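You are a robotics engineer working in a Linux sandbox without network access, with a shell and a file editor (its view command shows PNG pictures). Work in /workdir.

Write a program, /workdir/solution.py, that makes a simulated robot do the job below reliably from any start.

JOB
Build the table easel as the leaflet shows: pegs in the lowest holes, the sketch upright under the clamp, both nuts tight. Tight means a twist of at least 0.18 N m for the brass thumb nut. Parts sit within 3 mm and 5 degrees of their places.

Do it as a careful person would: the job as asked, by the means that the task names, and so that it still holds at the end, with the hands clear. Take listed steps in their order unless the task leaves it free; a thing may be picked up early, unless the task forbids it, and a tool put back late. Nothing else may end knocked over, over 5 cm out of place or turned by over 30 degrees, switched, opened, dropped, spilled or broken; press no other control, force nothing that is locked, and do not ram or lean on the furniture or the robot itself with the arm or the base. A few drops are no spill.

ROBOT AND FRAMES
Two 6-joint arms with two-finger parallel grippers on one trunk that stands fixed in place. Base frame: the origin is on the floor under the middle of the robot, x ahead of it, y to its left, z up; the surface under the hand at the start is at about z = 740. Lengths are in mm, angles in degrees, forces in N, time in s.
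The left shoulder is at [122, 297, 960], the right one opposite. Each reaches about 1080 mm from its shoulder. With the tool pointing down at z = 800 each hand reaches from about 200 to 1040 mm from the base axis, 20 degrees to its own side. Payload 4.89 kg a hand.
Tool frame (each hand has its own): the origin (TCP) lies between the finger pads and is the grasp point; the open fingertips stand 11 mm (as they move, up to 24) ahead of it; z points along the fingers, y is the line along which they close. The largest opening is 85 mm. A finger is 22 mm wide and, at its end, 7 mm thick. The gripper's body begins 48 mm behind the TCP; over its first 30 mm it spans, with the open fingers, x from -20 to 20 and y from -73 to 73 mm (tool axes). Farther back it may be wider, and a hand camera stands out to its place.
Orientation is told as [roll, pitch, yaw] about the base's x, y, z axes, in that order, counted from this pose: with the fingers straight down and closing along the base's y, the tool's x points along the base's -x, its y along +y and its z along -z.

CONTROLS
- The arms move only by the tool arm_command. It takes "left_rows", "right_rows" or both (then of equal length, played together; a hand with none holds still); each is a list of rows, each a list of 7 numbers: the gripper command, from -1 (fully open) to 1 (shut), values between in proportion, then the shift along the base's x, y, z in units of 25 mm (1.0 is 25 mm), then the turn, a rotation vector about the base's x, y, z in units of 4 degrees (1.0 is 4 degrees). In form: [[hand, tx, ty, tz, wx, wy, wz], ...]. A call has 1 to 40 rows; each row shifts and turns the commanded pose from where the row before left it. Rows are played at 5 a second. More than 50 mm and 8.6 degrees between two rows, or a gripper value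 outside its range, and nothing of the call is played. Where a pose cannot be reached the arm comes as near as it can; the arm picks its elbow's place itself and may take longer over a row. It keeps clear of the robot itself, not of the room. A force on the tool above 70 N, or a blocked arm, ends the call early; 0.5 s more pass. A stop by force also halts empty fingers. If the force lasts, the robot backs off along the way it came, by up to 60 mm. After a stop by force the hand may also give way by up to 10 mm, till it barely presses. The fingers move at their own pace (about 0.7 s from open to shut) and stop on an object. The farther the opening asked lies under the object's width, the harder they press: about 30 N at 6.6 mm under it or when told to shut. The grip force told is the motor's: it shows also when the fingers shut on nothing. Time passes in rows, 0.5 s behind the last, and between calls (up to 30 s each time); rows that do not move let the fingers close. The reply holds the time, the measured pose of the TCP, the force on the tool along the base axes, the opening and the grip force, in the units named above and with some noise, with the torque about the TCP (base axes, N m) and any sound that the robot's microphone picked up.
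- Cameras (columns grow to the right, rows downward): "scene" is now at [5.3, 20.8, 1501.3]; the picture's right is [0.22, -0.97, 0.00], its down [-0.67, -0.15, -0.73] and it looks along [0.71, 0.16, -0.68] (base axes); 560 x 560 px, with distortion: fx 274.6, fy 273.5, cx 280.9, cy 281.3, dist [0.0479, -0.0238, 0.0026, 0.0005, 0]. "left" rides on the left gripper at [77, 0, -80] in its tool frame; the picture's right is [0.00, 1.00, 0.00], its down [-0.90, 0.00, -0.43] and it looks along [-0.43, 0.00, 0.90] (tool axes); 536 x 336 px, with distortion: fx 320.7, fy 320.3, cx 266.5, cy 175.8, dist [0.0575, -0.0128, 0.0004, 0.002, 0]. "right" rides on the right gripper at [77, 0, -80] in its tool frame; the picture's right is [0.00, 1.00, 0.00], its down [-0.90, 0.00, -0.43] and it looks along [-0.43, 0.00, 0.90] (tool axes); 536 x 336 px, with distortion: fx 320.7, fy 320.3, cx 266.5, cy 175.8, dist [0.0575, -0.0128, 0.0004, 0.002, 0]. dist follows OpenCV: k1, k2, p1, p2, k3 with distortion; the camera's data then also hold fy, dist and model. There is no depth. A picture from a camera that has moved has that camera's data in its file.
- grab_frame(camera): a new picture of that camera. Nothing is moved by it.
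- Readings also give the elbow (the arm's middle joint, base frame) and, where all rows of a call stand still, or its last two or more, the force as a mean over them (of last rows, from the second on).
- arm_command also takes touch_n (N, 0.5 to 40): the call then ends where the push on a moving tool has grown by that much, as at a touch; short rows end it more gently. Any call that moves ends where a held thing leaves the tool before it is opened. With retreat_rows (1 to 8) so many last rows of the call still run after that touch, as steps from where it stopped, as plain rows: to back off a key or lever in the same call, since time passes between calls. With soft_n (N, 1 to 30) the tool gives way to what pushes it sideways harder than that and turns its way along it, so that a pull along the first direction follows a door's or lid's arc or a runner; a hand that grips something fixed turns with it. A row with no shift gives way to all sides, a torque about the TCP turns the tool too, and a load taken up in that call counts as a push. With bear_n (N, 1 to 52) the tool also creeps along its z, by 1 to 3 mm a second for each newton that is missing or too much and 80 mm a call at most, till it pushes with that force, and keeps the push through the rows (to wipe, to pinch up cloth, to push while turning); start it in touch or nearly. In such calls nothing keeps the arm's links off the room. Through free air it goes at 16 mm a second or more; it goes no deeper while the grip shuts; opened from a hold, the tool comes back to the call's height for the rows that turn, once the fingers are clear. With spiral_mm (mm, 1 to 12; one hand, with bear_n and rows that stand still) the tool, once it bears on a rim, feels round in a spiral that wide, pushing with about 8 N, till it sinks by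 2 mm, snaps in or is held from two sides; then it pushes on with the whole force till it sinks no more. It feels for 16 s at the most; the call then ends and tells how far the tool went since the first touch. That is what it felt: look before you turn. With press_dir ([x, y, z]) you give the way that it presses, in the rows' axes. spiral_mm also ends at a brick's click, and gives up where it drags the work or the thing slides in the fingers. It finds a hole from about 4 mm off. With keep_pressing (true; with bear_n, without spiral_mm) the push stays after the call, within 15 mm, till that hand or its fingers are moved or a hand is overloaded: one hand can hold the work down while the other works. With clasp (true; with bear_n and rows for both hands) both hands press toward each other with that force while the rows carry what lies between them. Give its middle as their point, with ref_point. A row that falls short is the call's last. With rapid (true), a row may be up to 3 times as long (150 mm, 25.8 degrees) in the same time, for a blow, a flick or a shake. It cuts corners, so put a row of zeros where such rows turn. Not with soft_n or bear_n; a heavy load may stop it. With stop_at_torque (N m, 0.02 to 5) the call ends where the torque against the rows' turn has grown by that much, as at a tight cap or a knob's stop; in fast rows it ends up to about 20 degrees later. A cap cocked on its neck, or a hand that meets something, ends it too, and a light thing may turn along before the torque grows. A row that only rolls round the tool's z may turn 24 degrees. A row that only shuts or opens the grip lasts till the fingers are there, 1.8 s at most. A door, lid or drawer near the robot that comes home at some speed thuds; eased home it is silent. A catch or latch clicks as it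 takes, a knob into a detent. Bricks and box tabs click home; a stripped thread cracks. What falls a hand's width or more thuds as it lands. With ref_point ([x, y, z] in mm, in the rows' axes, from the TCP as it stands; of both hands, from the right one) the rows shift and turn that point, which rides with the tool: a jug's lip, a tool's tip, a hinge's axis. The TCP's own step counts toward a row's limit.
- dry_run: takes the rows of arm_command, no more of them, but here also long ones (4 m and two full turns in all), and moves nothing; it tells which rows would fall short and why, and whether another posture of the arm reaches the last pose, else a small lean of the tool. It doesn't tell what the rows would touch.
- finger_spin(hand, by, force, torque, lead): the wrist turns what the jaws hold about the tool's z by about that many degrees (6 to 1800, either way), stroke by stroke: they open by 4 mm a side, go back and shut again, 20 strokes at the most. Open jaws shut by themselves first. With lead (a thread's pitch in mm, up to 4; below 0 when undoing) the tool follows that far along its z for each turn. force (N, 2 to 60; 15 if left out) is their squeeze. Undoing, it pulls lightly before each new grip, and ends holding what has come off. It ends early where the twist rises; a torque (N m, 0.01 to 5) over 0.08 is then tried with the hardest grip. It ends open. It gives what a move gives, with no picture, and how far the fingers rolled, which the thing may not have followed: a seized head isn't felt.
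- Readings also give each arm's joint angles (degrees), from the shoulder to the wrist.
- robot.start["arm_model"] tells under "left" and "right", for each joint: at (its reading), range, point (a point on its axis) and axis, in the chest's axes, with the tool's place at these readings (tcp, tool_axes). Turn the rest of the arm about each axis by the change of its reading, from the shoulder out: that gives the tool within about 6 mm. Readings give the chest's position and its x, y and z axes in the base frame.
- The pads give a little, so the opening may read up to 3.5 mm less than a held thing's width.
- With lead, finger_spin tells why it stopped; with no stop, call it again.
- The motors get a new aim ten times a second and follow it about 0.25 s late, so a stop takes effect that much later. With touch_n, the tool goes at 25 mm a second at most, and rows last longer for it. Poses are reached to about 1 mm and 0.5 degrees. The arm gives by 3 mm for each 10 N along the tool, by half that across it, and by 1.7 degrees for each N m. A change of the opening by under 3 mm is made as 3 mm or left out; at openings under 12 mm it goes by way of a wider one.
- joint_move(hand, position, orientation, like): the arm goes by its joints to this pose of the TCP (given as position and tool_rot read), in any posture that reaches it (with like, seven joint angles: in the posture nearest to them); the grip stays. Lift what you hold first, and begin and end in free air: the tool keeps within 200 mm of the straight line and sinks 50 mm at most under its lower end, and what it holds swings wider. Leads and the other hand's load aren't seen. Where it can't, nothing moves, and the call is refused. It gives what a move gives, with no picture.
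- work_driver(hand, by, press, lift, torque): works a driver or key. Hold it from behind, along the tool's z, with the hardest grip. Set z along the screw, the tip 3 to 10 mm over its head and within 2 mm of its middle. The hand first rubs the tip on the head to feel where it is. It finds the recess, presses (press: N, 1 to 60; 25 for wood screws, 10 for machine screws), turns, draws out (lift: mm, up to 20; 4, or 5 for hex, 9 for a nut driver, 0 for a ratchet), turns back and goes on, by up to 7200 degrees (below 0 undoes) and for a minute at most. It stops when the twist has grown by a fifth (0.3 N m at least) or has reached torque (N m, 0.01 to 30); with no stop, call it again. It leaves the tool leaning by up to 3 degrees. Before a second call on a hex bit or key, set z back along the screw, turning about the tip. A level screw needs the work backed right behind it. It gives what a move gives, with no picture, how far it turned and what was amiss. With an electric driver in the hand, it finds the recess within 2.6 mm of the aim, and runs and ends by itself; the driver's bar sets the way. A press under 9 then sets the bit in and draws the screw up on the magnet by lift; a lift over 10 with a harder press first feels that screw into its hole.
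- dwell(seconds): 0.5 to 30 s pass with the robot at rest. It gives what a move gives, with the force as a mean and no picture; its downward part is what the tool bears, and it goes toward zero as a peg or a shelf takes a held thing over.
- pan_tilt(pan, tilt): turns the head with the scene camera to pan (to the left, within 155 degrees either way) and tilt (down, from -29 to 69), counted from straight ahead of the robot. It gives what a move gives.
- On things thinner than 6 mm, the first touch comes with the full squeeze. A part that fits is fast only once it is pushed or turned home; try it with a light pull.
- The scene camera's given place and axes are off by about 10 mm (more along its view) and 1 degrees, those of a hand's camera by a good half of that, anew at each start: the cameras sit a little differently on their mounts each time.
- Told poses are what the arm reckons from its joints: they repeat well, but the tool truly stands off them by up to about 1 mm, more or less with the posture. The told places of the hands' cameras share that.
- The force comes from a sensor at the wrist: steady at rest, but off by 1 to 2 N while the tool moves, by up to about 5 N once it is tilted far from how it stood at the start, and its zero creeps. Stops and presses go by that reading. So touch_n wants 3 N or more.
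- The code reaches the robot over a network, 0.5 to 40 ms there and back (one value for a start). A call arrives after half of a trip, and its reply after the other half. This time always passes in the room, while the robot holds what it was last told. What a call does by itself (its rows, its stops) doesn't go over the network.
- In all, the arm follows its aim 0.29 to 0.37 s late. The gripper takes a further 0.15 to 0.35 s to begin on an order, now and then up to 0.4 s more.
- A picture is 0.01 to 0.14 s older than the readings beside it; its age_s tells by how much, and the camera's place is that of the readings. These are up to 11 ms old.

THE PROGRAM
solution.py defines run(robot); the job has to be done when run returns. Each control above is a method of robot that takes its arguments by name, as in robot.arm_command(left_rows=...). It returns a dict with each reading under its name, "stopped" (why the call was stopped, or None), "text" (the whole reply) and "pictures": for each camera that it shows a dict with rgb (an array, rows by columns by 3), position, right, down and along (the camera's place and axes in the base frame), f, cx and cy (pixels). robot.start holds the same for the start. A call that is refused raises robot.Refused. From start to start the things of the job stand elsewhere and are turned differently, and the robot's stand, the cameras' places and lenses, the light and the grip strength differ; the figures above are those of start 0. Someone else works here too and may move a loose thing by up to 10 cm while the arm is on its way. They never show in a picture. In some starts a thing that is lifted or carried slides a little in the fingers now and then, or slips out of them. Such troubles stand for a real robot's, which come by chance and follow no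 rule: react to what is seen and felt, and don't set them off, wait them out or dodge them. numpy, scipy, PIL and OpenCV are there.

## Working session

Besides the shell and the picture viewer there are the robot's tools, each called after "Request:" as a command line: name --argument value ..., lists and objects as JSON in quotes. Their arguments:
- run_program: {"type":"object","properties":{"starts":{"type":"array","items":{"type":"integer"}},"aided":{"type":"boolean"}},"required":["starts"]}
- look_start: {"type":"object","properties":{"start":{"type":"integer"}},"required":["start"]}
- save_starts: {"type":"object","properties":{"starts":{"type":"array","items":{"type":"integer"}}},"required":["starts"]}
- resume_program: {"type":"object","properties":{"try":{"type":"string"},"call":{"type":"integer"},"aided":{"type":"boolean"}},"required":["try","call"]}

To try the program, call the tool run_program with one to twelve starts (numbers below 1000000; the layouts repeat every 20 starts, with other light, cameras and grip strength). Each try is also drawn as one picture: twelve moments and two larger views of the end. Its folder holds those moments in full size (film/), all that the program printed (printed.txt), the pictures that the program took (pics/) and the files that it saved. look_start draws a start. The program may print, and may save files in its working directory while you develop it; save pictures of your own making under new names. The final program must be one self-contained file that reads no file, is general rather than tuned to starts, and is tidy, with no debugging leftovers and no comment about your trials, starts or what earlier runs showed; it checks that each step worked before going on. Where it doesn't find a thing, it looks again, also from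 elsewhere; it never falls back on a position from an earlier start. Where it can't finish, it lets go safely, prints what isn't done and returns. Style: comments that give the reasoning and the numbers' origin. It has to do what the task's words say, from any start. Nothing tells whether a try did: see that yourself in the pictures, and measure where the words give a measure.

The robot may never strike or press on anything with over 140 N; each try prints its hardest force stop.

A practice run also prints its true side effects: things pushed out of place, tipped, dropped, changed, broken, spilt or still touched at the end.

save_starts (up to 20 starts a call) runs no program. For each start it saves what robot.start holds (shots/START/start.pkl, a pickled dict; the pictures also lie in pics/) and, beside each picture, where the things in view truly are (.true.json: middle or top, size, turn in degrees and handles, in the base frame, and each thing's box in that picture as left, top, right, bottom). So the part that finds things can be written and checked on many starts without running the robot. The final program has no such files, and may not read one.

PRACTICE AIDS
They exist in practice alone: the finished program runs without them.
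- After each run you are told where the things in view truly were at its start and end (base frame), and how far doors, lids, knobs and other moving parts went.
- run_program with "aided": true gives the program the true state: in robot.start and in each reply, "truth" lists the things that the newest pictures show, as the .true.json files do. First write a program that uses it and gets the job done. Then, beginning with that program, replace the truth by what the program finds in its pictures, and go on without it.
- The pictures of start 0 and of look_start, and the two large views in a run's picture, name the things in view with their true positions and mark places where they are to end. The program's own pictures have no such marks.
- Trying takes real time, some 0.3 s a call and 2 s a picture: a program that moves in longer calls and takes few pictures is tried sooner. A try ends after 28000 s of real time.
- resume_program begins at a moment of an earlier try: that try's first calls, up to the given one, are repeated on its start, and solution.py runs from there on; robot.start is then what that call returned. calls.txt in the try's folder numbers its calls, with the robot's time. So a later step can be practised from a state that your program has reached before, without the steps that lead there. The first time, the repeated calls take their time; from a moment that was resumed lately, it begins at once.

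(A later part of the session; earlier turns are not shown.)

```bash
cd /workdir/dev; cat t_229.py; echo ------; cat t_229b.py; echo ------; cat t_studs.py; echo -----; cat p4_fit.py; grep -n "def upright_shape" -A26 p3_parts.py; grep -n "def rail_shape" -A14 p3_parts.py
```

```text
from vw import *
from mont import mont
import sys
DEV['shots']=False
W,a,_=load('077_start229',15); mount=a.mount; things=W.things
print('base',untwist(W.base.pose))
ds=[pickle.load(open(f'/workdir/runs/077_start229/v{n:03d}.pkl','rb')) for n in (6,7,8,9)]
gs=[x for x in grips('washer') if x.cost==2]; grip=gs[0]
print('nominal centre in tool',apply(inv(grip.tool),(0,0,1)), 'cost0',apply(inv(grips('washer')[0].tool),(0,0,1)))
place=STEPS[8][1]
way=max(likenesses('washer'),key=lambda w:-gap(shift(),turn(rotvec_of(inv(W.base.pose@place@w@grip.tool)@ds[0]['tool'])))[1])
base0=W.base.pose
def trial(dx=0,dy=0,show=False):
    W.things=[t for t in things if t.kind not in('washer',)]; W.base.pose=base0@shift(dx,dy)
    for p in W.built(): p.pose=W.base.pose@p.place
    t=Thing('washer',shift()); W.things.append(t); a.load=t; a.gripped=t.held=inv(grip.tool); a.hold=Hold(0,a,grip,43,place@way,shift()); a.squeeze=20
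    views=[]
    for d in ds:
        a.pose=a.aim=d['tool']; a.width=d['width']; a.look=lambda d=d:View(d,a)
        goal,e=W.line_up(a,place@way,views)
    print('=>',dx,dy,'goal',(inv(base0@place)@goal)[:3,3],'held',apply(t.held,(0,0,1)),e)
    if show:
        up=min(W.built(['upright']),key=lambda u:gap(u.place,place)[0])
        mont([zoom(v,[up,*W.built(['rail']),Thing('washer',v.tool@t.held)],(goal[:3,3]+(v.tool@t.held)[:3,3])/2,80,4,W.solids([up,t,*W.built(['rail'])])) for v in views],'/workdir/m0.png',2,1)
W.table=739.62
trial(show=True)
g['log']=lambda *a:0
for dx,dy in ((0,-2),(0,2),(2,0),(-2,0)): trial(dx,dy)
------
from vw import *
from mont import mont
import time
DEV['shots']=False
place=STEPS[8][1]; ims=[]
for k in range(5):
    vs=[load('078_start229',4*k+i) for i in (1,2,3,4)]; W,a,_=vs[-1]; views=[v[2] for v in vs]; t=a.load
    for (w,b,v) in vs: v.load=placed(t.shape,v.tool@t.held)
    mate=min(W.built(['upright']),key=lambda u:gap(u.place,place)[0]); got=mate.pose; nominal=W.base.pose@mate.place
    scr=W.solids([mate,t]); out=[]; t0=time.time()
    for dx,dy in itertools.product((-2,0,2),(-2.5,0,2.5)):
        piv=nominal@shift(0,0,18); st=piv@rx(-np.degrees(dy/239))@ry(np.degrees(dx/239))@shift(0,0,-18)
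        for reaches in ((10,5,2.5),(4,2.5)):
            move,e=fit(views,[Thing('upright',st)],st@shift(0,0,18),(1.2,1.2,0.7,0.6,0.6,0.3),scr,reaches)
            out.append((round(e,2),dx,dy,reaches[0],(move@st@inv(mate.place)@place)[:3,3].round(1),move@st))
    out.sort(key=lambda r:-r[0]); print(k,time.time()-t0)
    for o in out: print('   ',o[:5]) if k<2 or o is out[0] else 0
    if k==1:
        for P in (got,out[0][5]): ims+=[zoom(v,[Thing('upright',P)],apply(got,(0,0,255)),25,8,scr) for v in views[1:]]
mont(ims,'/workdir/m0.png',3,1)
------
# multi-start stud fits on all stored washer and nut line-ups
from vw import *
import sys,os
DEV['shots']=False; g['log']=lambda *a:0
res=[]
for d in sorted(glob.glob('/workdir/runs/0[4-7]*/')):
    if not os.path.exists(d+'log.txt') or 'take washer' not in open(d+'log.txt').read() and '078' not in d: continue
    groups=[]; last=None
    for f in sorted(glob.glob(d+'v*.pkl')):
        D=pickle.load(open(f,'rb')); k=next((t[0] for t in D['things'] if t[3] is not None),None)
        if k in('washer','nut') and D['tool'][2,3]>1000 and D['width']<30:
            if last!=k or len(groups[-1][1])==len(FITTINGS[k].looks): groups.append((k,[]))
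            groups[-1][1].append(f)
        else: k=None
        last=k
    for k,fs in groups:
        if len(fs)<2: continue
        vs=[load(None,f) for f in fs]; W,a,_=vs[-1]; views=[v[2] for v in vs]; t=a.load
        for v in views: v.load=placed(t.shape,v.tool@t.held)
        mate=min(W.built(['upright']),key=lambda u:np.linalg.norm(apply(u.pose,(0,0,257))-t.pose[:3,3]))
        place=min((p for kk,p in STEPS if kk==k),key=lambda p:gap(p,mate.place)[0]); nominal=W.base.pose@mate.place
        def one(st):
            things=[Thing('upright',st)]; scr=W.solids([mate,t,*W.built(['washer'])])
            if k=='nut': things.append(Thing('washer',moved(st@inv(mate.place)@place@shift(0,0,-2),0.3*W.base.pose[:3,1])))
            move,e=fit(views,things,st@shift(0,0,18),(1.2,1.2,0.7,0.6,0.6,0.3),scr,(10,5,2.5) if k=='washer' else (14,8,4,2.5))
            return round(float(e),2),apply(inv(nominal)@move@st,(0,0,257))-[0,0,257]
        cur=one(mate.pose); alls=[one(nominal@rx(p)@ry(q)) for p in (-1,-.5,0,.5,1) for q in (-.5,0,.5)]
        best=max(alls,key=lambda r:r[0]); top=max([cur,best],key=lambda r:r[0])
        rival=max([r for r in alls+[cur] if np.hypot(*(r[1]-top[1])[:2])>1],key=lambda r:r[0],default=(0,None))
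        print(d[14:-1],k,len(fs),'cur',*cur,'best',*best,'rival',*rival,'MOVED' if np.hypot(*(cur[1]-top[1])[:2])>.6 else '',flush=True)
-----


# ---------------------------------------------------------------------------
# Pictures, and fitting a shape's edges to them.
# ---------------------------------------------------------------------------
class View:
    """A hand camera's picture, with its lens and its pose."""

    def __init__(self, picture, arm):
        self.rgb = np.asarray(picture["rgb"])
        self.size = np.array(self.rgb.shape[1::-1])
        self.f = np.array([picture["f"], picture.get("fy", picture["f"])])
        self.c = np.array([picture["cx"], picture["cy"]])
        self.dist = np.asarray(picture.get("dist", np.zeros(5)), float)
        self.arm, self.tool, self.width = arm, arm.pose, arm.width
        self.load = []      # the boxes of what the hand held, once that is measured
        self.hang()
        # Brightness and two colour differences. Colour weighs double: it tells things
        # apart, while brightness also steps at shadows.
        r, g, b = np.moveaxis(cv2.GaussianBlur(self.rgb.astype(np.float32), (0, 0), 0.6), 2, 0)
        self.tones = np.dstack([(r + g + b) / 3, r - g, 0.5 * (r + g) - b])

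    def hang(self):
        """Set the pose by the arm's camera mount, and mark the pixels that show the fingers.
        The camera's told place strays from the told TCP by about 2 mm, whichever way the
        hand is turned. The fingers go by the TCP, so the camera is hung on that."""
        self.pose = self.tool @ self.arm.mount
        self.blind = self.covered([(self.tool @ T, half) for T, half in finger_boxes(self.width)], 3)

    def covered(self, solids, border):
        """The pixels that the boxes cover, with a border."""
        mask = np.zeros(self.rgb.shape[:2], np.uint8)
        for solid in solids:
            points = apply(inv(self.pose), corners(*solid))
            if points[:, 2].min() > 10:
                cv2.fillConvexPoly(mask, cv2.convexHull(self.pixels(points).astype(np.int32)), 1)
        return cv2.dilate(mask, np.ones((2 * border + 1,) * 2, np.uint8)) > 0

    def tints(self):
        """Logarithms of red over green, blue over green and green. A camera's colour cast
        and gain only add a constant to each."""
        r, g, b = np.moveaxis(np.log(cv2.GaussianBlur(self.rgb.astype(np.float32), (0, 0), 0.8) + 4), 2, 0)
        return np.dstack([r - g, b - g, g])

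    def pixels(self, in_camera):
        x, y = (in_camera[:, :2] / np.maximum(in_camera[:, 2:], 1.0)).T
        k1, k2, p1, p2, k3 = self.dist
        r2 = np.minimum(x * x + y * y, 2.5)
        radial = 1 + r2 * (k1 + r2 * (k2 + r2 * k3))
        return np.c_[x * radial + 2 * p1 * x * y + p2 * (r2 + 2 * x * x),
                     y * radial + p1 * (r2 + 2 * y * y) + 2 * p2 * x * y] * self.f + self.c

    def project(self, points):
        return self.pixels(apply(inv(self.pose), np.reshape(points, (-1, 3))))

    def shows(self, uv, border=3):
        ok = ((uv > border) & (uv < self.size - 1 - border)).all(1)
        ok[ok] = ~self.blind[uv[ok, 1].round().astype(int), uv[ok, 0].round().astype(int)]
        return ok

    def rays(self, uv):
        lens = np.array([[self.f[0], 0, self.c[0]], [0, self.f[1], self.c[1]], [0, 0, 1]])
        p = cv2.undistortPoints(np.reshape(uv, (-1, 1, 2)).astype(float), lens, self.dist).reshape(-1, 2)
        return unit(np.c_[p, np.ones(len(p))] @ self.pose[:3, :3].T)

    def at_height(self, uv, z):
        rays = self.rays(uv)
        return self.pose[:3, 3] + rays * ((z - self.pose[2, 3]) / rays[:, 2:])

    def steps(self, uv, normal, reach):
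        """The steepness of the picture along each normal, every half pixel."""
        offsets = np.arange(-reach - 1, reach + 1.01, 0.5)
        tangent = normal[:, ::-1] * [-1, 1]
        profile = 0
        for side in (-1.2, 0, 1.2):
            grid = (uv + side * tangent)[:, None] + offsets[:, None] * normal[:, None]
            profile = profile + cv2.remap(self.tones, grid.astype(np.float32), None, cv2.INTER_CUBIC,
                                          borderMode=cv2.BORDER_REPLICATE) / 3
        return offsets[2:-2], np.linalg.norm(profile[:, 4:] - profile[:, :-4], axis=2) / 2


class Trace:
    """The edge points of one shape in one picture, each with the steps found near it."""
    FAINT = 2.5     # grey levels a pixel: wood grain and the cameras' noise stay under this

    def __init__(self, view, shape, in_camera, screens=()):
        self.view = view
        eye = inv(in_camera)[:3, 3]
        points, tangents, worth = shape.seen_from(eye)
        cam = apply(in_camera, points)
        uv = view.pixels(cam)
        along = view.pixels(apply(in_camera, points + 0.5 * tangents)) - uv
        keep = (cam[:, 2] > 30) & view.shows(uv) & (np.linalg.norm(along, axis=1) * cam[:, 2] > 0.15 * view.f[0])
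        keep[keep] = ~hidden(points[keep], eye, shape.solids)
        keep[keep] = ~hidden(apply(view.pose, cam[keep]), view.pose[:3, 3], [*screens, *view.load], 0.8)
        self.points, self.uv, self.worth = points[keep], uv[keep], worth[keep]
        self.normal = unit(along[keep])[:, ::-1] * [-1, 1]

    def search(self, reach):
        """Keep the three steepest steps within reach of each point."""
        self.found = np.full((len(self.uv), 3), 1e3)
        self.steep = np.zeros((len(self.uv), 3))
        if len(self.uv):
            offsets, s = self.view.steps(self.uv, self.normal, reach)
            a, b, c = s[:, :-2], s[:, 1:-1], s[:, 2:]
            peaks = np.where((b >= a) & (b > c) & (b > self.FAINT), b, 0)
            where = offsets[1:-1] + 0.25 * (a - c) / np.minimum(a - 2 * b + c, -1e-6)
            best = np.argsort(-peaks, 1)[:, :3]
            self.steep = np.take_along_axis(peaks, best, 1)
            self.found = np.where(self.steep > 0, np.take_along_axis(where, best, 1), 1e3)
        return self

    def across(self, in_camera):
        return ((self.view.pixels(apply(in_camera, self.points)) - self.uv) * self.normal).sum(1)

    def match(self, across, scale):
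        """Each point's distance to its likeliest step, and a weight that discounts strays."""
        miss = self.found - across[:, None]
        weight = self.steep / (self.steep + 8) / (1 + (miss / scale) ** 2) ** 2
        best = weight.argmax(1)[:, None]
        return np.take_along_axis(miss, best, 1)[:, 0], np.take_along_axis(weight, best, 1)[:, 0]


def adjust(sightings, poses, sigma, reaches=(8, 4, 2.5)):
    """Fit parameters so that shapes meet the edges in pictures.

    sightings: (view, shape, screens) each; poses(x): each shape's pose in its
    camera's frame; sigma: how far each parameter may be off beforehand.
    Returns the parameters and the last traces with their misses.
    """
    sigma = np.asarray(sigma, float)
    x = np.zeros(len(sigma))
    for reach in reaches:
        traces = [Trace(view, shape, T, screens).search(reach)
                  for (view, shape, screens), T in zip(sightings, poses(x))]

        def across(at):
            return [t.across(T) for t, T in zip(traces, poses(at))]

        start, x0 = np.concatenate(across(x)), x.copy()
        slope = np.array([(np.concatenate(across(x + 0.01 * e)) - start) / 0.01 for e in np.eye(len(x))]).T
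        cuts = np.cumsum([len(t.uv) for t in traces])[:-1]
        for scale in np.geomspace(0.8 * reach, 0.25 * reach, 6):
            now = np.split(start + slope @ (x - x0), cuts)
            miss, weight = map(np.concatenate, zip(*[t.match(a, scale) for t, a in zip(traces, now)]))
            # Neighbouring points share their errors, so each counts as good to 1 px only.
            normal = slope.T @ (slope * weight[:, None]) + np.diag(sigma ** -2)
            x = x + np.linalg.solve(normal, slope.T @ (weight * miss) - x / sigma ** 2)
    for t, a in zip(traces, across(x)):
        t.miss = t.match(a, 1.0)[0]
    return x, traces
41:def upright_shape():
42-    s = Shape()
43-    s.box((22, 16, POST - 8), shift(0, 0, POST / 2), skip=("-z", "+z"))
44-    for z, up in ((0, -1), (POST, 1)):      # the ends have chamfers 2 mm wide and 4 mm high
45-        for side in (-1, 1):
46-            s.edge((-11, 8 * side, z - 4 * up), (11, 8 * side, z - 4 * up), side * Y, unit((0, 2 * side, up)), step=2)
47-            s.edge((11 * side, -8, z - 4 * up), (11 * side, 8, z - 4 * up), side * X, unit((2 * side, 0, up)), step=2)
48-            s.edge((-9, 6 * side, z), (9, 6 * side, z), up * Z, unit((0, 2 * side, up)), step=2)
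49-            s.edge((9 * side, -6, z), (9 * side, 6, z), up * Z, unit((2 * side, 0, up)), step=2)
50-        s.solids.append((shift(0, 0, z - 2 * up), np.array([9.0, 6.0, 2.0])))
51-    for k in range(3):
52-        for side in (-1, 1):
53-            s.ring(shift(0, 8 * side, LOW_HOLE + 35 * k) @ rx(-90 * side), 8.2)
54-    s.round(shift(), POST, STUD_TIP - 1, 5.8)
55-    s.ring(shift(0, 0, STUD_TIP), 3.9, outer=True)      # the flat on the stud's chamfered tip
56-    s.solids.append((shift(0, 0, (POST + STUD_TIP) / 2 - 1), np.array([2.0, 2.0, 11.5])))
57-    return s
58-
59-
60-def slider_shape(length):
61-    """Ledge or clamp; the origin is on the board's underside, between the square holes."""
62-    s = Shape()
63-    for side in (-1, 1):
64-        s.rim(shift(side * SPAN, 0, BOARD), 23, 17)
65-        s.rim(shift(side * SPAN) @ FLIP, 23, 17)
66-    if length == 200:       # the ledge: one lip, on top at the front
67-        s.box((length, 50, BOARD), shift(0, -9, 6), skip=("-y+z",))
85:def rail_shape():
86-    s = Shape()
87-    s.box((170, 24, BOARD), shift(0, 0, 6))
88-    for side in (-1, 1):
89-        s.ring(shift(side * SPAN, 0, BOARD), 7.9)
90-        s.ring(shift(side * SPAN) @ FLIP, 7.9)
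91-    return s
92-
93-
94-def turned_shape(*sections, bore=None):
95-    """A round part from (z0, z1, d0, d1) sections; its solids are the inscribed boxes."""
96-    s = Shape()
97-    for z0, z1, d0, d1 in sections:
98-        if z1 - z0 > 3:
99-            s.round(shift(), z0, z1, d0, d1)
```

```bash
cd /workdir/dev; grep -n "^def fit" -A24 p7_sight.py; grep -n "^def calibrate" -A26 p7_sight.py; grep -n "^CLOSE_UP\|^FROM_AFAR" p*.py; grep -n "def look" -A8 p5_arm.py; cat offline.py | head -40
```

```text
50:def fit(views, things, pivot, sigma, screens=(), reaches=(8, 4, 2.5)):
51-    """The move, along and about the pivot's axes, that lays the things on their edges
52-    together, and the share of the edges that are then met."""
53-    def move(x):
54-        return pivot @ twist(x) @ inv(pivot)
55-
56-    pairs = list(itertools.product(views, things))
57-    x, traces = adjust([(v, t.shape, [*screens, *(s for o in things if o is not t for s in o.solids())])
58-                        for v, t in pairs],
59-                       lambda x: [inv(v.pose) @ move(x) @ t.pose for v, t in pairs], sigma, reaches)
60-    return move(x), share(traces)
61-
62-
63-def sketch_seen(views, pose):
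64-    """From -1 to 1: whether the canvas's front shows the yellow lemons over the blue band.
65-    Its edges look the same from all sides, so this tells its front and its top."""
66-    votes = []
67-    for view in views:
68-        if unit(apply(inv(pose), view.pose[:3, 3]))[1] < -0.2:
69-            blue = view.tints()[..., 1] - view.arm.teal[1]
70-            for xs, z, low, high in (((-35, -20, 15, 30), 52, -9, -0.4), ((-80, -70, 70, 80), 9, 0.15, 9)):
71-                uv = view.project(apply(pose, [(x, -8, z) for x in xs]))
72-                votes += [low < blue[int(v), int(u)] < high for u, v in uv[view.shows(uv)]]
73-    return (2 * sum(votes) - len(votes)) / (len(votes) + 2)
74-
232:def calibrate(arm, views, base, screens=()):
233-    """Measure the camera's mount and the base's pose together from views of the base, and
234-    in a second round also from the finger pads, which tie the camera to the TCP. Each view
235-    may be off by the arm's own error: 0.5 mm and 0.1 degrees. Returns the base's pose and
236-    the share of its edges that were met."""
237-    pads = [(copy.copy(v), pad_shape(v.width), ()) for v in views]
238-    for view, _, _ in pads:
239-        view.blind = np.zeros_like(view.blind)
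240-
241-    def base_at(x):
242-        return base @ shift(*x[6:9]) @ rz(x[9])
243-
244-    def poses(x):
245-        camera = arm.mount @ twist(x[:6])
246-        return [inv(v.tool @ twist(slip) @ camera) @ base_at(x)
247-                for v, slip in zip(views, x[10:].reshape(-1, 6))] + [inv(camera)] * len(pads)
248-
249-    def by_pads(mount):
250-        x, traces = adjust(pads, lambda x: [inv(moved(mount, x))] * len(pads), [3, 3, 3], (6, 3, 2.5))
251-        return share(traces), moved(mount, x)
252-
253-    sigma = [5, 5, 8, 0.8, 0.8, 0.8, 10, 10, 1.5, 3] + [0.5, 0.5, 0.5, 0.1, 0.1, 0.1] * len(views)
254-    for more, reaches in (([], (20, 14, 8, 4, 2.5)), (pads, (5, 2.5, 2.5))):
255-        if more:    # a pad has parallel edges 1 mm apart, so its fit starts from several sides
256-            starts = [moved(arm.mount, step) for step in itertools.product((-2, 2), (0,), (-3, 0, 3))]
257-            arm.mount = max(map(by_pads, starts), key=lambda found: found[0])[1]
258-            for view in views:
p7_sight.py:9:FROM_AFAR = (10, 10, 1e-3, 1e-3, 1e-3, 5)
p7_sight.py:10:CLOSE_UP = (10, 10, 0.7, 1e-3, 1e-3, 5)
p9_job.py:51:CLOSE_UPS = [(0, 0, 400, 85), (-25, 70, 330, 60), (-30, 0, 280, 85), (-10, -45, 360, 60), (10, -90, 400, 85)]
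219:    def look(self):
220-        return keep(View(self.robot.grab_frame(camera=self.side)["pictures"][self.side], self))  #DEV
221-        return View(self.robot.grab_frame(camera=self.side)["pictures"][self.side], self)
import pickle,glob,sys,os
class FakeRobot:
    class Refused(Exception): pass
    def __init__(s,n=0): s.start=pickle.load(open(f'/workdir/shots/{n}/start.pkl','rb'))
def load(*extra):
    g={}
    src=''.join(open(p).read() for p in sorted(glob.glob('/workdir/dev/p[0-9]*_*.py')))
    for e in extra: src+='\n\n'+open('/workdir/dev/'+e).read()
    open('/tmp/all_%d.py'%os.getpid(),'w').write(src)
    exec(compile(src,'/tmp/all_%d.py'%os.getpid(),'exec'),g); return g
def views(g,s,W):
    out=[]
    for d in pickle.load(open(glob.glob(f'/workdir/runs/01[45]_start{s}/survey.pkl')[0],'rb')):
        a=W.arms[d['side']=='right']; a.pose,a.width=d['tool'],d['width']
        out.append(g['View'](dict(rgb=d['rgb'],f=d['f'][0],fy=d['f'][1],cx=d['c'][0],cy=d['c'][1],dist=d['dist']),a))
    return out
```

```bash
cd /workdir/dev; cat > t_rebuild.py <<'E'
# rebuild washer line-ups of final runs from their pictures
from vw import *
import json,sys
DEV['shots']=False; g['log']=lambda *a:0
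B={236:(574,86,-81),237:(594,-20,-90),238:(597,81,-80),239:(619,76,-84),240:(655,111,-100),241:(665,-1,-90),242:(616,-50,-90),243:(596,0,-90),244:(665,102,-90),245:(586,130,-80),246:(617,0,-91),247:(595,-49,-90)}
out=[]
for s,(bx,by,yaw) in B.items():
    W=Job(offline.FakeRobot(0)); DEV['W']=W; F=[]
    for f in sorted(glob.glob(f'/workdir/runs/084_start{s}/pics/*.json')):
        n,side=f.split('/')[-1][:-5].split('_')
        if side=='scene' or int(n)==0: continue
        d=json.load(open(f)); T=np.eye(4); T[:3,:3]=np.array([d['right'],d['down'],d['along']]).T; T[:3,3]=d['position']
        u,_,vt=np.linalg.svd(T[:3,:3]); T[:3,:3]=u@vt
        d.update(n=int(n),side=side,tool=T@inv(CAMERA),rgb=cv2.imread(f[:-4]+'png')[:,:,::-1].copy()); F.append(d)
    base=shift(bx,by,740)@rz(yaw); c=apply(base,(0,0,30)); bases={}
    for a in W.arms:
        views=[]
        for pitch,yw,dist,op in CLOSE_UPS:
            tool=rz(-a.sign*yw)@ry(pitch)@DOWN; tool=moved(tool,c-apply(tool@CAMERA,(0,0,dist)))
            m=[d for d in F if d['side']==a.side and sum(gap(d['tool'],tool))<18]
            if m: a.pose,a.width=m[0]['tool'],op; views.append(View(m[0],a))
        p=base
        for _ in range(2): p,e=calibrate(a,views,p)
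        bases[a.side]=p; print(s,a.side,len(views),round(e,2),untwist(inv(CAMERA)@a.mount),p[:3,3])
    groups=[]; last=-9
    for d in F:
        k=min((8,9),key=lambda k:gap(base@STEPS[k][1],d['tool'])[0]); rel=apply(inv(base@STEPS[k][1]),d['tool'][:3,3])
        if np.hypot(*rel[:2])<50 and 30<rel[2]<70:
            if d['n']-last>3: groups.append((k,[]))
            groups[-1][1].append(d); last=d['n']
    groups=[x for x in groups if len(x[1])>1]
    # the washers come before the two nuts; a washer's look aside is 36 mm, a nut's 24
    for k,ds in groups:
        if max(abs((inv(ds[0]['tool'])@d['tool'])[1,3]) for d in ds)<30 : continue
        a=W.arms[ds[0]['side']=='right']
        for d in ds: d['width']=19.6
        out.append(dict(name=f"{s}@{ds[0]['n']}",k=k,ds=ds,side=a.side,mount=a.mount,base=bases[a.side])); print('  ',out[-1]['name'],k,len(ds))
pickle.dump(out,open('wash084.pkl','wb'))
E
time python3 t_rebuild.py
```

```text
236 left 5 0.97 [-8.91 -2.58 13.98  0.81  0.08 -0.78] [568.61  80.72 740.04]
236 right 5 0.94 [-4.48  4.09 -4.19 -0.    0.15  0.08] [569.99  81.04 740.88]
   236@390 8 4
   236@423 9 3
237 left 5 0.97 [-1.44  1.    1.35 -0.23  0.14  0.49] [594.51 -19.99 738.87]
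237 right 5 0.98 [-4.22 -0.8  12.56 -0.2  -0.17 -0.13] [594.57 -18.8  741.14]
   237@401 8 4
   237@438 9 4
238 left 5 0.98 [-0.95  2.48 -1.28  0.18  0.37  0.1 ] [595.94  80.05 738.82]
238 right 5 0.98 [ 4.26 -2.1   0.69 -0.06 -0.14  0.33] [598.34  82.67 740.99]
   238@392 8 4
   238@427 9 4
239 left 5 0.99 [-6.89  2.59 -2.66 -0.27  0.17  0.13] [619.99  76.91 739.22]
239 right 5 0.94 [ 0.57 -1.65  1.06 -0.12  0.13  0.35] [617.51  76.27 741.29]
   239@383 8 4
   239@420 9 4
240 left 5 0.96 [ 0.84  2.9   3.62  0.44 -0.04 -0.41] [654.73 110.33 739.42]
240 right 5 0.95 [-1.68 -0.24  3.6  -0.55 -0.37 -0.24] [654.53 108.66 741.44]
   240@349 8 4
   240@383 9 4
241 left 5 0.99 [  0.78   3.07 -13.39   0.73  -0.23   0.17] [666.78  -0.13 737.12]
241 right 5 0.97 [-4.33  3.17  5.    0.12 -0.04 -0.16] [662.51  -1.28 742.47]
   241@385 8 4
   241@418 9 4
242 left 5 0.98 [ 0.3  -0.9  -1.37 -0.62 -0.3  -0.49] [615.14 -50.7  739.29]
242 right 5 0.98 [-0.24  1.21 -8.51 -0.06 -0.14 -0.18] [615.47 -51.8  740.56]
   242@380 8 3
   242@506 8 4
   242@541 9 4
243 left 5 0.98 [ 2.94  1.38  6.07  0.28  0.59 -0.17] [595.48   0.19 739.25]
243 right 5 0.98 [ 3.53  4.9  14.49 -0.21 -0.18 -0.87] [597.35  -2.07 740.88]
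   243@384 8 4
   243@418 9 4
244 left 5 0.97 [  4.96  -4.25 -13.33  -0.13   0.03   0.27] [665.74 100.14 737.81]
244 right 5 0.98 [ 1.4   2.93  1.7  -0.33 -0.05  0.25] [664.38 103.54 741.08]
   244@385 8 4
   244@510 8 4
   244@546 9 4
245 left 5 0.98 [ -9.57   1.92 -13.3    0.12  -0.24  -0.26] [586.53 129.08 738.29]
245 right 5 0.97 [-2.85 -3.22 -5.37 -0.15  0.29 -0.01] [586.82 130.29 740.56]
   245@367 8 4
   245@495 8 4
   245@531 9 4
246 left 5 0.98 [ 0.46  1.3  -4.46  0.51  0.34 -0.54] [615.44  -0.76 739.44]
246 right 5 0.98 [-1.89 -0.36 -9.46  0.22 -0.47  0.23] [616.34   0.44 741.74]
   246@430 8 4
   246@464 9 4
247 left 5 0.99 [ -4.97   4.13 -10.36   0.06  -0.18   0.84] [595.97 -49.49 739.14]
247 right 5 0.97 [ 2.47  5.24 -7.   -0.05 -0.12  0.09] [594.03 -48.08 740.68]
   247@357 8 4
   247@393 9 4
real	0m38.688s
user	0m55.592s
sys	0m1.114s
```

```bash
cd /workdir/dev; mkdir -p bak_084; cp p[0-9]_*.py bak_084/; cat > t_rail.py <<'E'
from vw import *
import sys,time,os
DEV['shots']=False; g['log']=lambda *a:0
old=Job.sight_tip; INFO={}
def new(self,views,upright,sigma,screens,first):
    rail,=self.built(['rail']); arm=views[0].arm
    straight=self.base.pose@upright.place; hole=straight@shift(0,0,POST+BOARD)
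    scr=self.solids([rail,arm.load,upright])
    def trial(x,y):
        start=hole@shift(x,y)@inv(hole)
        move,edges=fit(views,[Thing('rail',start@self.base.pose@rail.place)],start@hole,(2,2,1.5,.3,.3,.7),scr)
        return move@start,edges
    al=list(itertools.starmap(trial,itertools.product((-3,0,3),(-3,0,3))))
    move,edges=max(al,key=lambda f:f[1])
    at=lambda m:(inv(hole)@m@hole)[:3,3]
    rival=max([e for m,e in al if np.linalg.norm(at(m)-at(move))>1],default=0)
    m2,e2=fit(views,[Thing('upright',move@straight)],move@hole,(.6,.6,.2,1e-3,1e-3,1e-3),scr+placed(rail.shape,move@self.base.pose@rail.place),(4,2.5))
    INFO.update(rail=at(move).round(1),e=round(edges,2),rival=round(rival,2),stud=(at(m2@move)-at(move)).round(1),e2=round(e2,2))
    return m2@move@straight@inv(upright.pose),e2
def line(G,fn,dx=0,dy=0):
    Job.sight_tip=fn
    W=Job(offline.FakeRobot(0)); DEV['W']=W; a=W.arms[G['side']=='right']; a.mount=G['mount']; ds=G['ds']; base0=G['base']
    W.base=Thing('base',base0@shift(dx,dy)); W.base.place=shift(); W.things=[W.base]; W.table=base0[2,3]
    for kind,place in STEPS[:G['k']]:
        t=Thing(kind,shift()); t.place=EASEL@inv(FEET)@place if kind=='upright' else place; t.pose=W.base.pose@t.place; W.things.append(t)
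    place=STEPS[G['k']][1]
    grip=max(grips('washer')[::24],key=lambda x:(ds[0]['tool']@inv(x.tool))[:3,2]@(base0@place)[:3,2])
    way=min(likenesses('washer'),key=lambda w:gap(base0@place@w@grip.tool,ds[0]['tool'])[1])
    t=Thing('washer',shift()); W.things.append(t); a.load=t; a.gripped=t.held=inv(grip.tool); a.hold=Hold(0,a,grip,43,place@way,shift()); a.squeeze=20
    views=[]
    for d in ds:
        a.pose=a.aim=d['tool']; a.width=d['width']; a.look=lambda d=d:View(d,a)
        goal,e=W.line_up(a,place@way,views)
    return untwist(inv(base0@place)@goal@inv(way)),e,(W,views,goal,t)
if __name__=='__main__':
  for G in pickle.load(open('wash084.pkl','rb'))[int(sys.argv[1])::2]:
    o,eo,_=line(G,old); n,en,_=line(G,new)
    print(G['name'],'old',o[:3].round(1),'%.2f'%eo,'new',n[:3].round(1),*INFO.values(),'DIFF' if np.hypot(*(o-n)[:2])>.7 else '',flush=True)
E
export OMP_NUM_THREADS=1 OPENBLAS_NUM_THREADS=1; time (python3 t_rail.py 0 > /tmp/a0 2>&1 & python3 t_rail.py 1 > /tmp/a1 2>&1; wait); sort /tmp/a0 /tmp/a1
```

```text
236@390 old [-6.7  3.3  0.7] 0.77 new [-7.   3.2  0.2] [ 0.5  0.4 -0.3] 0.86 0.67 [-0.6 -0.3  0.1] 0.68 
236@423 old [-6.3  9.9  2.3] 0.81 new [-7.  10.2  0.6] [-1.3  2.2 -2.3] 0.7 0.39 [ 0.3 -0.9 -0. ] 0.77 DIFF
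237@401 old [ 0.6  0.9 -0.2] 0.95 new [ 0.8  0.9 -0.6] [ 0.5  0.4 -1.1] 0.72 0.53 [-0.1 -0.3  0.1] 0.96 
237@438 old [0.2 0.5 0.4] 0.82 new [-0.1  0.5 -0.2] [-0.8  0.9 -1. ] 0.76 0.58 [ 0.3 -0.5  0.1] 0.78 
238@392 old [ 0.3  1.4 -0.1] 0.83 new [ 0.4  1.2 -0.9] [ 0.4 -0.1 -0.9] 0.8 0.53 [-0.   0.3 -0. ] 0.82 
238@427 old [0.4 1.3 0. ] 0.85 new [ 0.3  1.3 -0. ] [-1.5  0.   0.2] 0.91 0.81 [ 0.  -0.3  0. ] 0.85 
239@383 old [-0.   1.   0.4] 0.82 new [-0.4  1.  -0.3] [-0.3  1.  -0.5] 0.87 0.47 [ 0.2 -0.7  0. ] 0.8 
239@420 old [0.5 1.4 0.5] 0.76 new [ 0.4  1.6 -0.2] [-1.   2.5 -0.9] 0.82 0.64 [ 0.5 -1.   0. ] 0.74 
240@349 old [-0.3  0.6  0.2] 0.82 new [-0.6  0.6 -0.4] [ 0.9 -0.2 -0.4] 0.89 0.61 [-1.2  0.8  0.1] 0.82 
240@383 old [0.2 0.8 0.9] 0.63 new [ 0.5  0.7 -0.5] [ 0.5 -0.1 -1.4] 0.87 0.6 [-0.4  0.5  0. ] 0.57 
241@385 old [1.1 0.2 0.5] 0.64 new [ 1.2  0.2 -0.1] [ 1.3 -0.3 -0.8] 0.78 0.48 [ 0.1  0.1 -0. ] 0.64 
241@418 old [0.5 1.6 0.5] 0.72 new [0.5 1.6 0.4] [ 0.7  0.2 -0.7] 0.84 0.65 [-0.3  0.1 -0. ] 0.69 
242@380 old [0.  1.1 0. ] 0.80 new [-0.   1.  -0.5] [ 1.7 -0.2 -0.4] 0.87 0.69 [-1.3  0.5  0.1] 0.79 
242@506 old [0.5 1.  1.3] 0.79 new [0.2 1.  0.5] [1.7 0.5 0.5] 0.88 0.64 [-1.2 -0.4  0.1] 0.75 
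242@541 old [0.  1.4 1. ] 0.87 new [-0.2  1.4  0.3] [ 1.1  0.3 -0.4] 0.81 0.57 [-1.   0.4  0.1] 0.85 
243@384 old [-0.2  1.1 -0.3] 0.76 new [ 0.7  1.  -0.3] [ 0.8  0.5 -0.3] 0.8 0.69 [-0.   0.3 -0. ] 0.52 DIFF
243@418 old [0.2 0.8 0.9] 0.80 new [-0.1  0.9  0.2] [ 0.5  1.5 -1. ] 0.8 0.58 [-0.6  0.3  0.1] 0.73 
244@385 old [ 3.  -0.8  0. ] 0.65 new [-0.2  0.4 -0.6] [ 0.7  0.4 -0.8] 0.83 0.72 [-0.5  0.4  0. ] 0.57 DIFF
244@510 old [-0.8  1.1 -0.4] 0.75 new [-0.7  0.9 -1. ] [-0.2  0.2 -0.8] 0.85 0 [-0.6  0.4 -0. ] 0.68 
244@546 old [0.1 1.1 0.4] 0.75 new [ 0.1  1.3 -0.1] [ 0.1  1.7 -0.6] 0.85 0.42 [-0.3 -0.9  0. ] 0.75 
245@367 old [ 3.2 -1.3  0.1] 0.60 new [-0.3 -0.3 -0.7] [-0.3 -0.1 -0.8] 0.86 0.57 [-0.   0.2 -0. ] 0.51 DIFF
245@495 old [-0.6  0.5  0.3] 0.73 new [-0.4  0.6 -0.8] [ 1.   0.1 -1.2] 0.82 0.56 [0.  0.5 0. ] 0.66 
245@531 old [-0.3  1.4 -0.1] 0.85 new [-0.3  1.4 -0.2] [-0.4  0.6 -0.2] 0.87 0.77 [ 0.1  0.1 -0. ] 0.78 
246@430 old [-0.4  0.5  0.5] 0.73 new [-0.3  0.7 -0.2] [-0.1  0.1 -0.8] 0.88 0 [-0.1 -0.2 -0. ] 0.71 
246@464 old [0.3 1.7 0.6] 0.85 new [0.1 1.7 0.2] [-0.4  0.5 -0.2] 0.71 0.65 [0.1 0.1 0. ] 0.8 
247@357 old [-0.1  1.8  0.6] 0.88 new [ 0.3  1.8 -0.3] [ 0.8  1.8 -1.1] 0.63 0.48 [-0.9 -0.6  0. ] 0.9 
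247@393 old [0.4 0.2 0.5] 0.80 new [ 0.2  0.2 -0.1] [-0.1  0.4 -1. ] 0.78 0.57 [-0.4 -0.4  0.1] 0.76 
real	0m47.592s
user	1m31.101s
sys	0m0.201s
```

```bash
cd /workdir/dev; cat > e55.py <<'E'
from ed import *
f='p9_job.py'
s=open(f).read()
i=s.index('    def sight_tip('); j=s.index('    def line_up(')
s=s[:i]+'''    def sight_tip(self, views, upright, load):
        """How an upright under the rail has moved, and the share of its edges met. Only its
        stud's tip shows, and a free fit may catch on the hole's rim beside it. So the rail is
        found first, by its long edges, and then the stud within its 1 mm of play in the hole."""
        rail, = self.built(["rail"])
        screens = self.solids([rail, upright, load])
        straight, bored = (self.base.pose @ t.place for t in (upright, rail))
        hole = straight @ shift(0, 0, POST + BOARD)

        def best(kind, pose, centre, step, sigma, hiding, reaches):
            found = []
            for x, y in itertools.product((0, -step, step), repeat=2):
                start = centre @ shift(x, y) @ inv(hole)
                move, edges = fit(views, [Thing(kind, start @ pose)], start @ hole, sigma, hiding, reaches)
                astray = np.hypot(*(inv(centre) @ move @ start @ hole)[:2, 3]) > 2.2 * step
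                found.append((move @ start, 0 if astray else edges))
            return max(found, key=lambda row: row[1])

        move, _ = best("rail", bored, hole, 3, (2, 2, 1.5, 0.3, 0.3, 0.7), screens, (8, 4, 2.5))
        log("  rail", (inv(hole) @ move @ hole)[:3, 3], _); DEV["rail"] = (inv(hole) @ move @ hole)[:3, 3], _  #DEV
        move, edges = best("upright", straight, move @ hole, 0.8, (0.6, 0.6, 0.5, 1e-3, 1e-3, 1e-3),
                           screens + placed(rail.shape, move @ bored), (4, 2.5))
        DEV["stud"] = (inv(hole) @ move @ hole)[:3, 3] - DEV["rail"][0]  #DEV
        return move @ straight @ inv(upright.pose), edges

'''+s[j:]
open(f,'w').write(s)
sub(f,'''            move, edges = fit(views, [mate], pivot, sigma, self.solids([mate, thing]), (10, 5, 2.5))
            if thing.kind == "washer":
                move, edges = self.sight_tip(views, mate, sigma, self.solids([mate, thing]), (move, edges))
''','''            if thing.kind == "washer":
                move, edges = self.sight_tip(views, mate, thing)
            else:
                move, edges = fit(views, [mate], pivot, sigma, self.solids([mate, thing]), (10, 5, 2.5))
''')
E
python3 e55.py; sort /tmp/a0 /tmp/a1 > /tmp/old_new.txt; cat > t_rail2.py <<'E'
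import sys
exec(open('t_rail.py').read().replace("__name__=='__main__'","0"))
O={l.split()[0]:np.array(l.split('[')[1].split(']')[0].split(),float) for l in open('/tmp/old_new.txt')}
for G in pickle.load(open('wash084.pkl','rb'))[int(sys.argv[1])::2]:
    t0=time.time(); R=[line(G,old,*d) for d in ((2,-2),(-2,2),(0,0))]; n,e,_=R[-1]; o=O[G['name']]
    print(G['name'],'old',o,'new',n.round(1),'%.2f'%e,'rail %.2f'%DEV['rail'][1],'in hole',DEV['stud'].round(1),'spread %.1f'%max(np.hypot(*(r[0]-n)[:2]) for r in R),'%.1fs'%((time.time()-t0)/3),'DIFF' if np.hypot(*(o[:2]-n[:2]))>.6 else '',flush=True)
E
export OMP_NUM_THREADS=1 OPENBLAS_NUM_THREADS=1; time (python3 t_rail2.py 0 > /tmp/a0 2>&1 & python3 t_rail2.py 1 > /tmp/a1 2>&1; wait); sort /tmp/a0 /tmp/a1
```

```text
236@390 old [-6.7  3.3  0.7] new [-6.6  3.2  0.8 -0.  -0.5  3. ] 0.72 rail 0.86 in hole [-0.2 -0.3  0.7] spread 0.0 2.9s 
236@423 old [-6.3  9.9  2.3] new [-7.  10.2  0.6 -0.  -0.6  3.2] 0.80 rail 0.70 in hole [ 0.3 -1.   0.1] spread 0.1 4.8s DIFF
237@401 old [ 0.6  0.9 -0.2] new [ 0.7  0.9 -0.5 -0.  -0.   0. ] 0.97 rail 0.72 in hole [-0.1 -0.3  0.2] spread 0.0 1.4s 
237@438 old [0.2 0.5 0.4] new [-0.2  0.4 -0.2  0.  -0.1 -0. ] 0.82 rail 0.76 in hole [ 0.3 -0.5  0. ] spread 0.0 1.9s 
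238@392 old [ 0.3  1.4 -0.1] new [ 0.4  1.4 -0.8 -0.1  0.   0.1] 0.89 rail 0.80 in hole [-0.   0.5  0. ] spread 0.0 1.6s 
238@427 old [0.4 1.3 0. ] new [ 0.3  1.3  0.1 -0.1 -0.   0. ] 0.86 rail 0.91 in hole [-0.1 -0.2  0.2] spread 0.1 1.5s 
239@383 old [-0.   1.   0.4] new [-0.3  1.2 -0.1 -0.  -0.1  0.3] 0.82 rail 0.87 in hole [ 0.3 -0.6  0.2] spread 0.0 2.2s 
239@420 old [0.5 1.4 0.5] new [ 0.5  1.6 -0.2 -0.1  0.   0.3] 0.80 rail 0.82 in hole [ 0.6 -1.   0.1] spread 0.0 2.8s 
240@349 old [-0.3  0.6  0.2] new [-0.4  0.6  0.1 -0.1  0.  -0. ] 0.83 rail 0.89 in hole [-0.9  0.8  0.6] spread 0.0 2.1s 
240@383 old [0.2 0.8 0.9] new [ 0.4  1.1 -0.6 -0.1 -0.1 -0.2] 0.71 rail 0.87 in hole [-0.5  0.9 -0.1] spread 0.0 1.4s 
241@385 old [1.1 0.2 0.5] new [ 1.3  0.1 -0.2 -0.   0.   0.3] 0.69 rail 0.78 in hole [ 0.2  0.  -0.1] spread 0.1 1.7s 
241@418 old [0.5 1.6 0.5] new [ 0.5  1.6  0.4 -0.1 -0.   0.3] 0.75 rail 0.84 in hole [-0.3  0.1  0. ] spread 0.1 1.9s 
242@380 old [0.  1.1 0. ] new [ 0.2  1.1 -0.  -0.   0.   0.3] 0.83 rail 0.87 in hole [-1.1  0.5  0.6] spread 0.0 1.4s 
242@506 old [0.5 1.  1.3] new [ 0.1  1.1  0.6 -0.1 -0.1  0.2] 0.77 rail 0.88 in hole [-1.3 -0.3  0.2] spread 0.3 2.0s 
242@541 old [0.  1.4 1. ] new [-0.1  1.4  0.6 -0.1 -0.  -0.6] 0.86 rail 0.81 in hole [-0.9  0.5  0.5] spread 0.1 2.1s 
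243@384 old [-0.2  1.1 -0.3] new [-0.3  1.1 -0.4 -0.  -0.  -0.2] 0.74 rail 0.80 in hole [-1.   0.4 -0. ] spread 0.0 1.3s 
243@418 old [0.2 0.8 0.9] new [ 0.   0.9  0.5 -0.1  0.  -0. ] 0.80 rail 0.80 in hole [-0.4  0.3  0.4] spread 0.1 2.0s 
244@385 old [ 3.  -0.8  0. ] new [-0.3  0.4 -0.6  0.1 -0.  -0.1] 0.59 rail 0.83 in hole [-0.6  0.4 -0. ] spread 0.2 1.7s DIFF
244@510 old [-0.8  1.1 -0.4] new [-0.8  0.9 -1.   0.   0.   0.1] 0.68 rail 0.85 in hole [-0.6  0.4 -0. ] spread 0.0 1.8s 
244@546 old [0.1 1.1 0.4] new [ 0.2  1.2 -0.1 -0.1 -0.   0.5] 0.76 rail 0.85 in hole [-0.2 -1.   0. ] spread 0.0 1.4s 
245@367 old [ 3.2 -1.3  0.1] new [-0.3 -0.1 -0.6 -0.1  0.1  0.1] 0.53 rail 0.86 in hole [-0.1  0.4 -0. ] spread 0.2 1.3s DIFF
245@495 old [-0.6  0.5  0.3] new [-0.4  0.8 -0.9  0.   0.  -0. ] 0.71 rail 0.82 in hole [ 0.   0.6 -0. ] spread 0.2 1.6s 
245@531 old [-0.3  1.4 -0.1] new [-0.2  1.5 -0.3 -0.1  0.   0.1] 0.85 rail 0.87 in hole [ 0.2  0.2 -0.1] spread 0.3 1.4s 
246@430 old [-0.4  0.5  0.5] new [-0.5  0.7 -0.2 -0.  -0.   0.1] 0.76 rail 0.88 in hole [-0.2 -0.1 -0.1] spread 0.1 1.3s 
246@464 old [0.3 1.7 0.6] new [ 0.1  1.7  0.3 -0.1  0.  -0.1] 0.82 rail 0.71 in hole [0.2 0.1 0.2] spread 0.0 2.3s 
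247@357 old [-0.1  1.8  0.6] new [ 0.3  1.8 -0.2 -0.1 -0.  -1.1] 0.90 rail 0.63 in hole [-0.9 -0.7  0.1] spread 0.1 2.0s 
247@393 old [0.4 0.2 0.5] new [ 0.3  0.1  0.2 -0.   0.1 -0.9] 0.81 rail 0.78 in hole [-0.2 -0.5  0.3] spread 0.2 2.2s 
real	1m19.851s
user	2m33.495s
sys	0m0.260s
```

```bash
cd /workdir/dev; python3 - <<'E'
s=open('t_studs.py').read()
s=s.replace("if len(fs)<2: continue","if len(fs)<2 or k!='washer': continue").replace("for d in sorted(glob.glob('/workdir/runs/0[4-7]*/')):","for d in sorted(glob.glob('/workdir/runs/0[4-7]*/'))[int(sys.argv[1])::2]:")
s=s[:s.index("        rival=")]+'''        move,e=W.sight_tip(views,mate,t); n=apply(inv(nominal)@move@mate.pose,(0,0,257))-[0,0,257]
        print(d[14:-1],len(fs),'old',top[0],top[1].round(1),'new %.2f'%e,n.round(1),'rail %.2f'%DEV['rail'][1],DEV['stud'].round(1),'diff %.1f'%np.hypot(*(n-top[1])[:2]),flush=True)
'''
open('t_studs2.py','w').write(s)
E
export OMP_NUM_THREADS=1 OPENBLAS_NUM_THREADS=1; time (python3 t_studs2.py 0 > /tmp/a0 2>&1 & python3 t_studs2.py 1 > /tmp/a1 2>&1; wait); cat /tmp/a0 /tmp/a1 | wc -l; cat /tmp/a0 /tmp/a1 | awk '{print $NF, $0}' | sort -rn | head -10;  cat /tmp/a0 /tmp/a1 | grep -o "rail [0-9.]*" | sort | head -5 | tr '\n' ' '; grep -h 229 /tmp/a0 /tmp/a1
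```

```text
119
0.7 045_start157 4 old 0.85 [0.5 1.1 0.1] new 0.82 [ 0.7  0.4 -1.4] rail 0.89 [-0.6  0.6  0. ] diff 0.7
0.6 044_start147 4 old 0.76 [-0.4 -1.3 -0.2] new 0.72 [ 0.2 -1.3 -1.3] rail 0.72 [-1.6 -0.2  0.2] diff 0.6
0.6 044_start146 4 old 0.82 [ 0.3 -0.2 -0.4] new 0.82 [ 0.9 -0.2 -1.5] rail 0.76 [ 0.1 -0.1  0.3] diff 0.6
0.6 042_start125 4 old 0.65 [-0.1 -0.4 -0.1] new 0.71 [ 0.4 -0.7 -1.1] rail 0.92 [-0.3 -0.4  0. ] diff 0.6
0.6 042_start124 4 old 0.76 [-0.5  0.5  0.2] new 0.78 [ 0.   0.3 -0.4] rail 0.85 [0.4 1.  0.4] diff 0.6
0.5 073_start174 4 old 0.81 [ 0.2 -0.8 -0.5] new 0.79 [ 0.6 -0.9 -1.3] rail 0.79 [-0.2  1.1  0.5] diff 0.5
0.5 045_start150 4 old 0.87 [ 0.4 -0.4 -0.3] new 0.84 [ 0.9 -0.3 -1.3] rail 0.82 [-0.4 -0.5 -0. ] diff 0.5
0.5 042_start126 4 old 0.77 [ 0.4  0.1 -0.3] new 0.70 [ 0.9  0.1 -1.4] rail 0.65 [ 0.3 -0.3  0.5] diff 0.5
0.4 078_start229 4 old 0.76 [-0.5  2.1  0. ] new 0.78 [-0.2  2.4 -1.7] rail 0.81 [0.5 0.2 0. ] diff 0.4
0.4 078_start229 4 old 0.73 [-0.2  2.  -0. ] new 0.82 [ 0.2  2.3 -1.6] rail 0.79 [0.5 0.2 0. ] diff 0.4
rail 0.65 rail 0.65 rail 0.68 rail 0.70 rail 0.71 078_start229 4 old 0.78 [ 0.1  2.7 -0. ] new 0.80 [ 0.2  2.6 -0.5] rail 0.77 [ 0.5  0.2 -0. ] diff 0.1
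078_start229 4 old 0.76 [-0.5  2.1  0. ] new 0.78 [-0.2  2.4 -1.7] rail 0.81 [0.5 0.2 0. ] diff 0.4
078_start229 4 old 0.73 [-0.2  2.  -0. ] new 0.82 [ 0.2  2.3 -1.6] rail 0.79 [0.5 0.2 0. ] diff 0.4
078_start229 4 old 0.76 [0.1 2.2 0. ] new 0.75 [ 0.3  2.2 -1.3] rail 0.81 [0.5 0.1 0. ] diff 0.2
078_start229 4 old 0.75 [-0.1  2.1  0.1] new 0.80 [ 0.   2.4 -1. ] rail 0.77 [0.4 0.3 0. ] diff 0.3
real	1m32.527s
user	2m39.333s
sys	0m4.563s
```

```bash
cd /workdir/dev; python3 build.py final; cp ../solution.py final_088.py; python3 -m py_compile ../solution.py; grep -n "DEV\|log(\|shot(\|pickle\|truth\|open(" ../solution.py; awk 'length>120{print FILENAME": "FNR}' ../solution.py; diff final_084.py final_088.py
```

```text
2410 lines
403:        r, g, b = np.moveaxis(np.log(cv2.GaussianBlur(self.rgb.astype(np.float32), (0, 0), 0.8) + 4), 2, 0)
1979,1988c1979,1986
<     def sight_tip(self, views, upright, sigma, screens, first):
<         """The best of a first fit of an upright and of others from all its likely leans. Over
<         the rail only its stud's tip shows, and one fit may catch on the hole's rim beside it."""
<         straight = self.base.pose @ upright.place
<         foot, tip = shift(0, 0, SOCKET_DEPTH / 2), (0, 0, STUD_TIP)
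<         found = [first]
<         for forward, aside in itertools.product((-1, -0.5, 0, 0.5, 1), (-0.5, 0, 0.5)):     # 2 mm apart at the tip
<             start = straight @ foot @ rx(forward) @ ry(aside) @ inv(foot)
<             move, edges = fit(views, [Thing("upright", start)], start @ foot, sigma, screens, (10, 5, 2.5))
<             found.append((move @ start @ inv(upright.pose), edges))
---
>     def sight_tip(self, views, upright, load):
>         """How an upright under the rail has moved, and the share of its edges met. Only its
>         stud's tip shows, and a free fit may catch on the hole's rim beside it. So the rail is
>         found first, by its long edges, and then the stud within its 1 mm of play in the hole."""
>         rail, = self.built(["rail"])
>         screens = self.solids([rail, upright, load])
>         straight, bored = (self.base.pose @ t.place for t in (upright, rail))
>         hole = straight @ shift(0, 0, POST + BOARD)
1990,1991c1988,1995
<         def likelihood(move, edges):
<             return edges - 0.012 * np.linalg.norm(apply(move @ upright.pose, tip) - apply(straight, tip))
---
>         def best(kind, pose, centre, step, sigma, hiding, reaches):
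>             found = []
>             for x, y in itertools.product((0, -step, step), repeat=2):
>                 start = centre @ shift(x, y) @ inv(hole)
>                 move, edges = fit(views, [Thing(kind, start @ pose)], start @ hole, sigma, hiding, reaches)
>                 astray = np.hypot(*(inv(centre) @ move @ start @ hole)[:2, 3]) > 2.2 * step
>                 found.append((move @ start, 0 if astray else edges))
>             return max(found, key=lambda row: row[1])
1993c1997,2000
<         return max(found, key=lambda row: likelihood(*row))
---
>         move, _ = best("rail", bored, hole, 3, (2, 2, 1.5, 0.3, 0.3, 0.7), screens, (8, 4, 2.5))
>         move, edges = best("upright", straight, move @ hole, 0.8, (0.6, 0.6, 0.5, 1e-3, 1e-3, 1e-3),
>                            screens + placed(rail.shape, move @ bored), (4, 2.5))
>         return move @ straight @ inv(upright.pose), edges
2014d2020
<             move, edges = fit(views, [mate], pivot, sigma, self.solids([mate, thing]), (10, 5, 2.5))
2016c2022,2024
<                 move, edges = self.sight_tip(views, mate, sigma, self.solids([mate, thing]), (move, edges))
---
>                 move, edges = self.sight_tip(views, mate, thing)
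>             else:
>                 move, edges = fit(views, [mate], pivot, sigma, self.solids([mate, thing]), (10, 5, 2.5))
```

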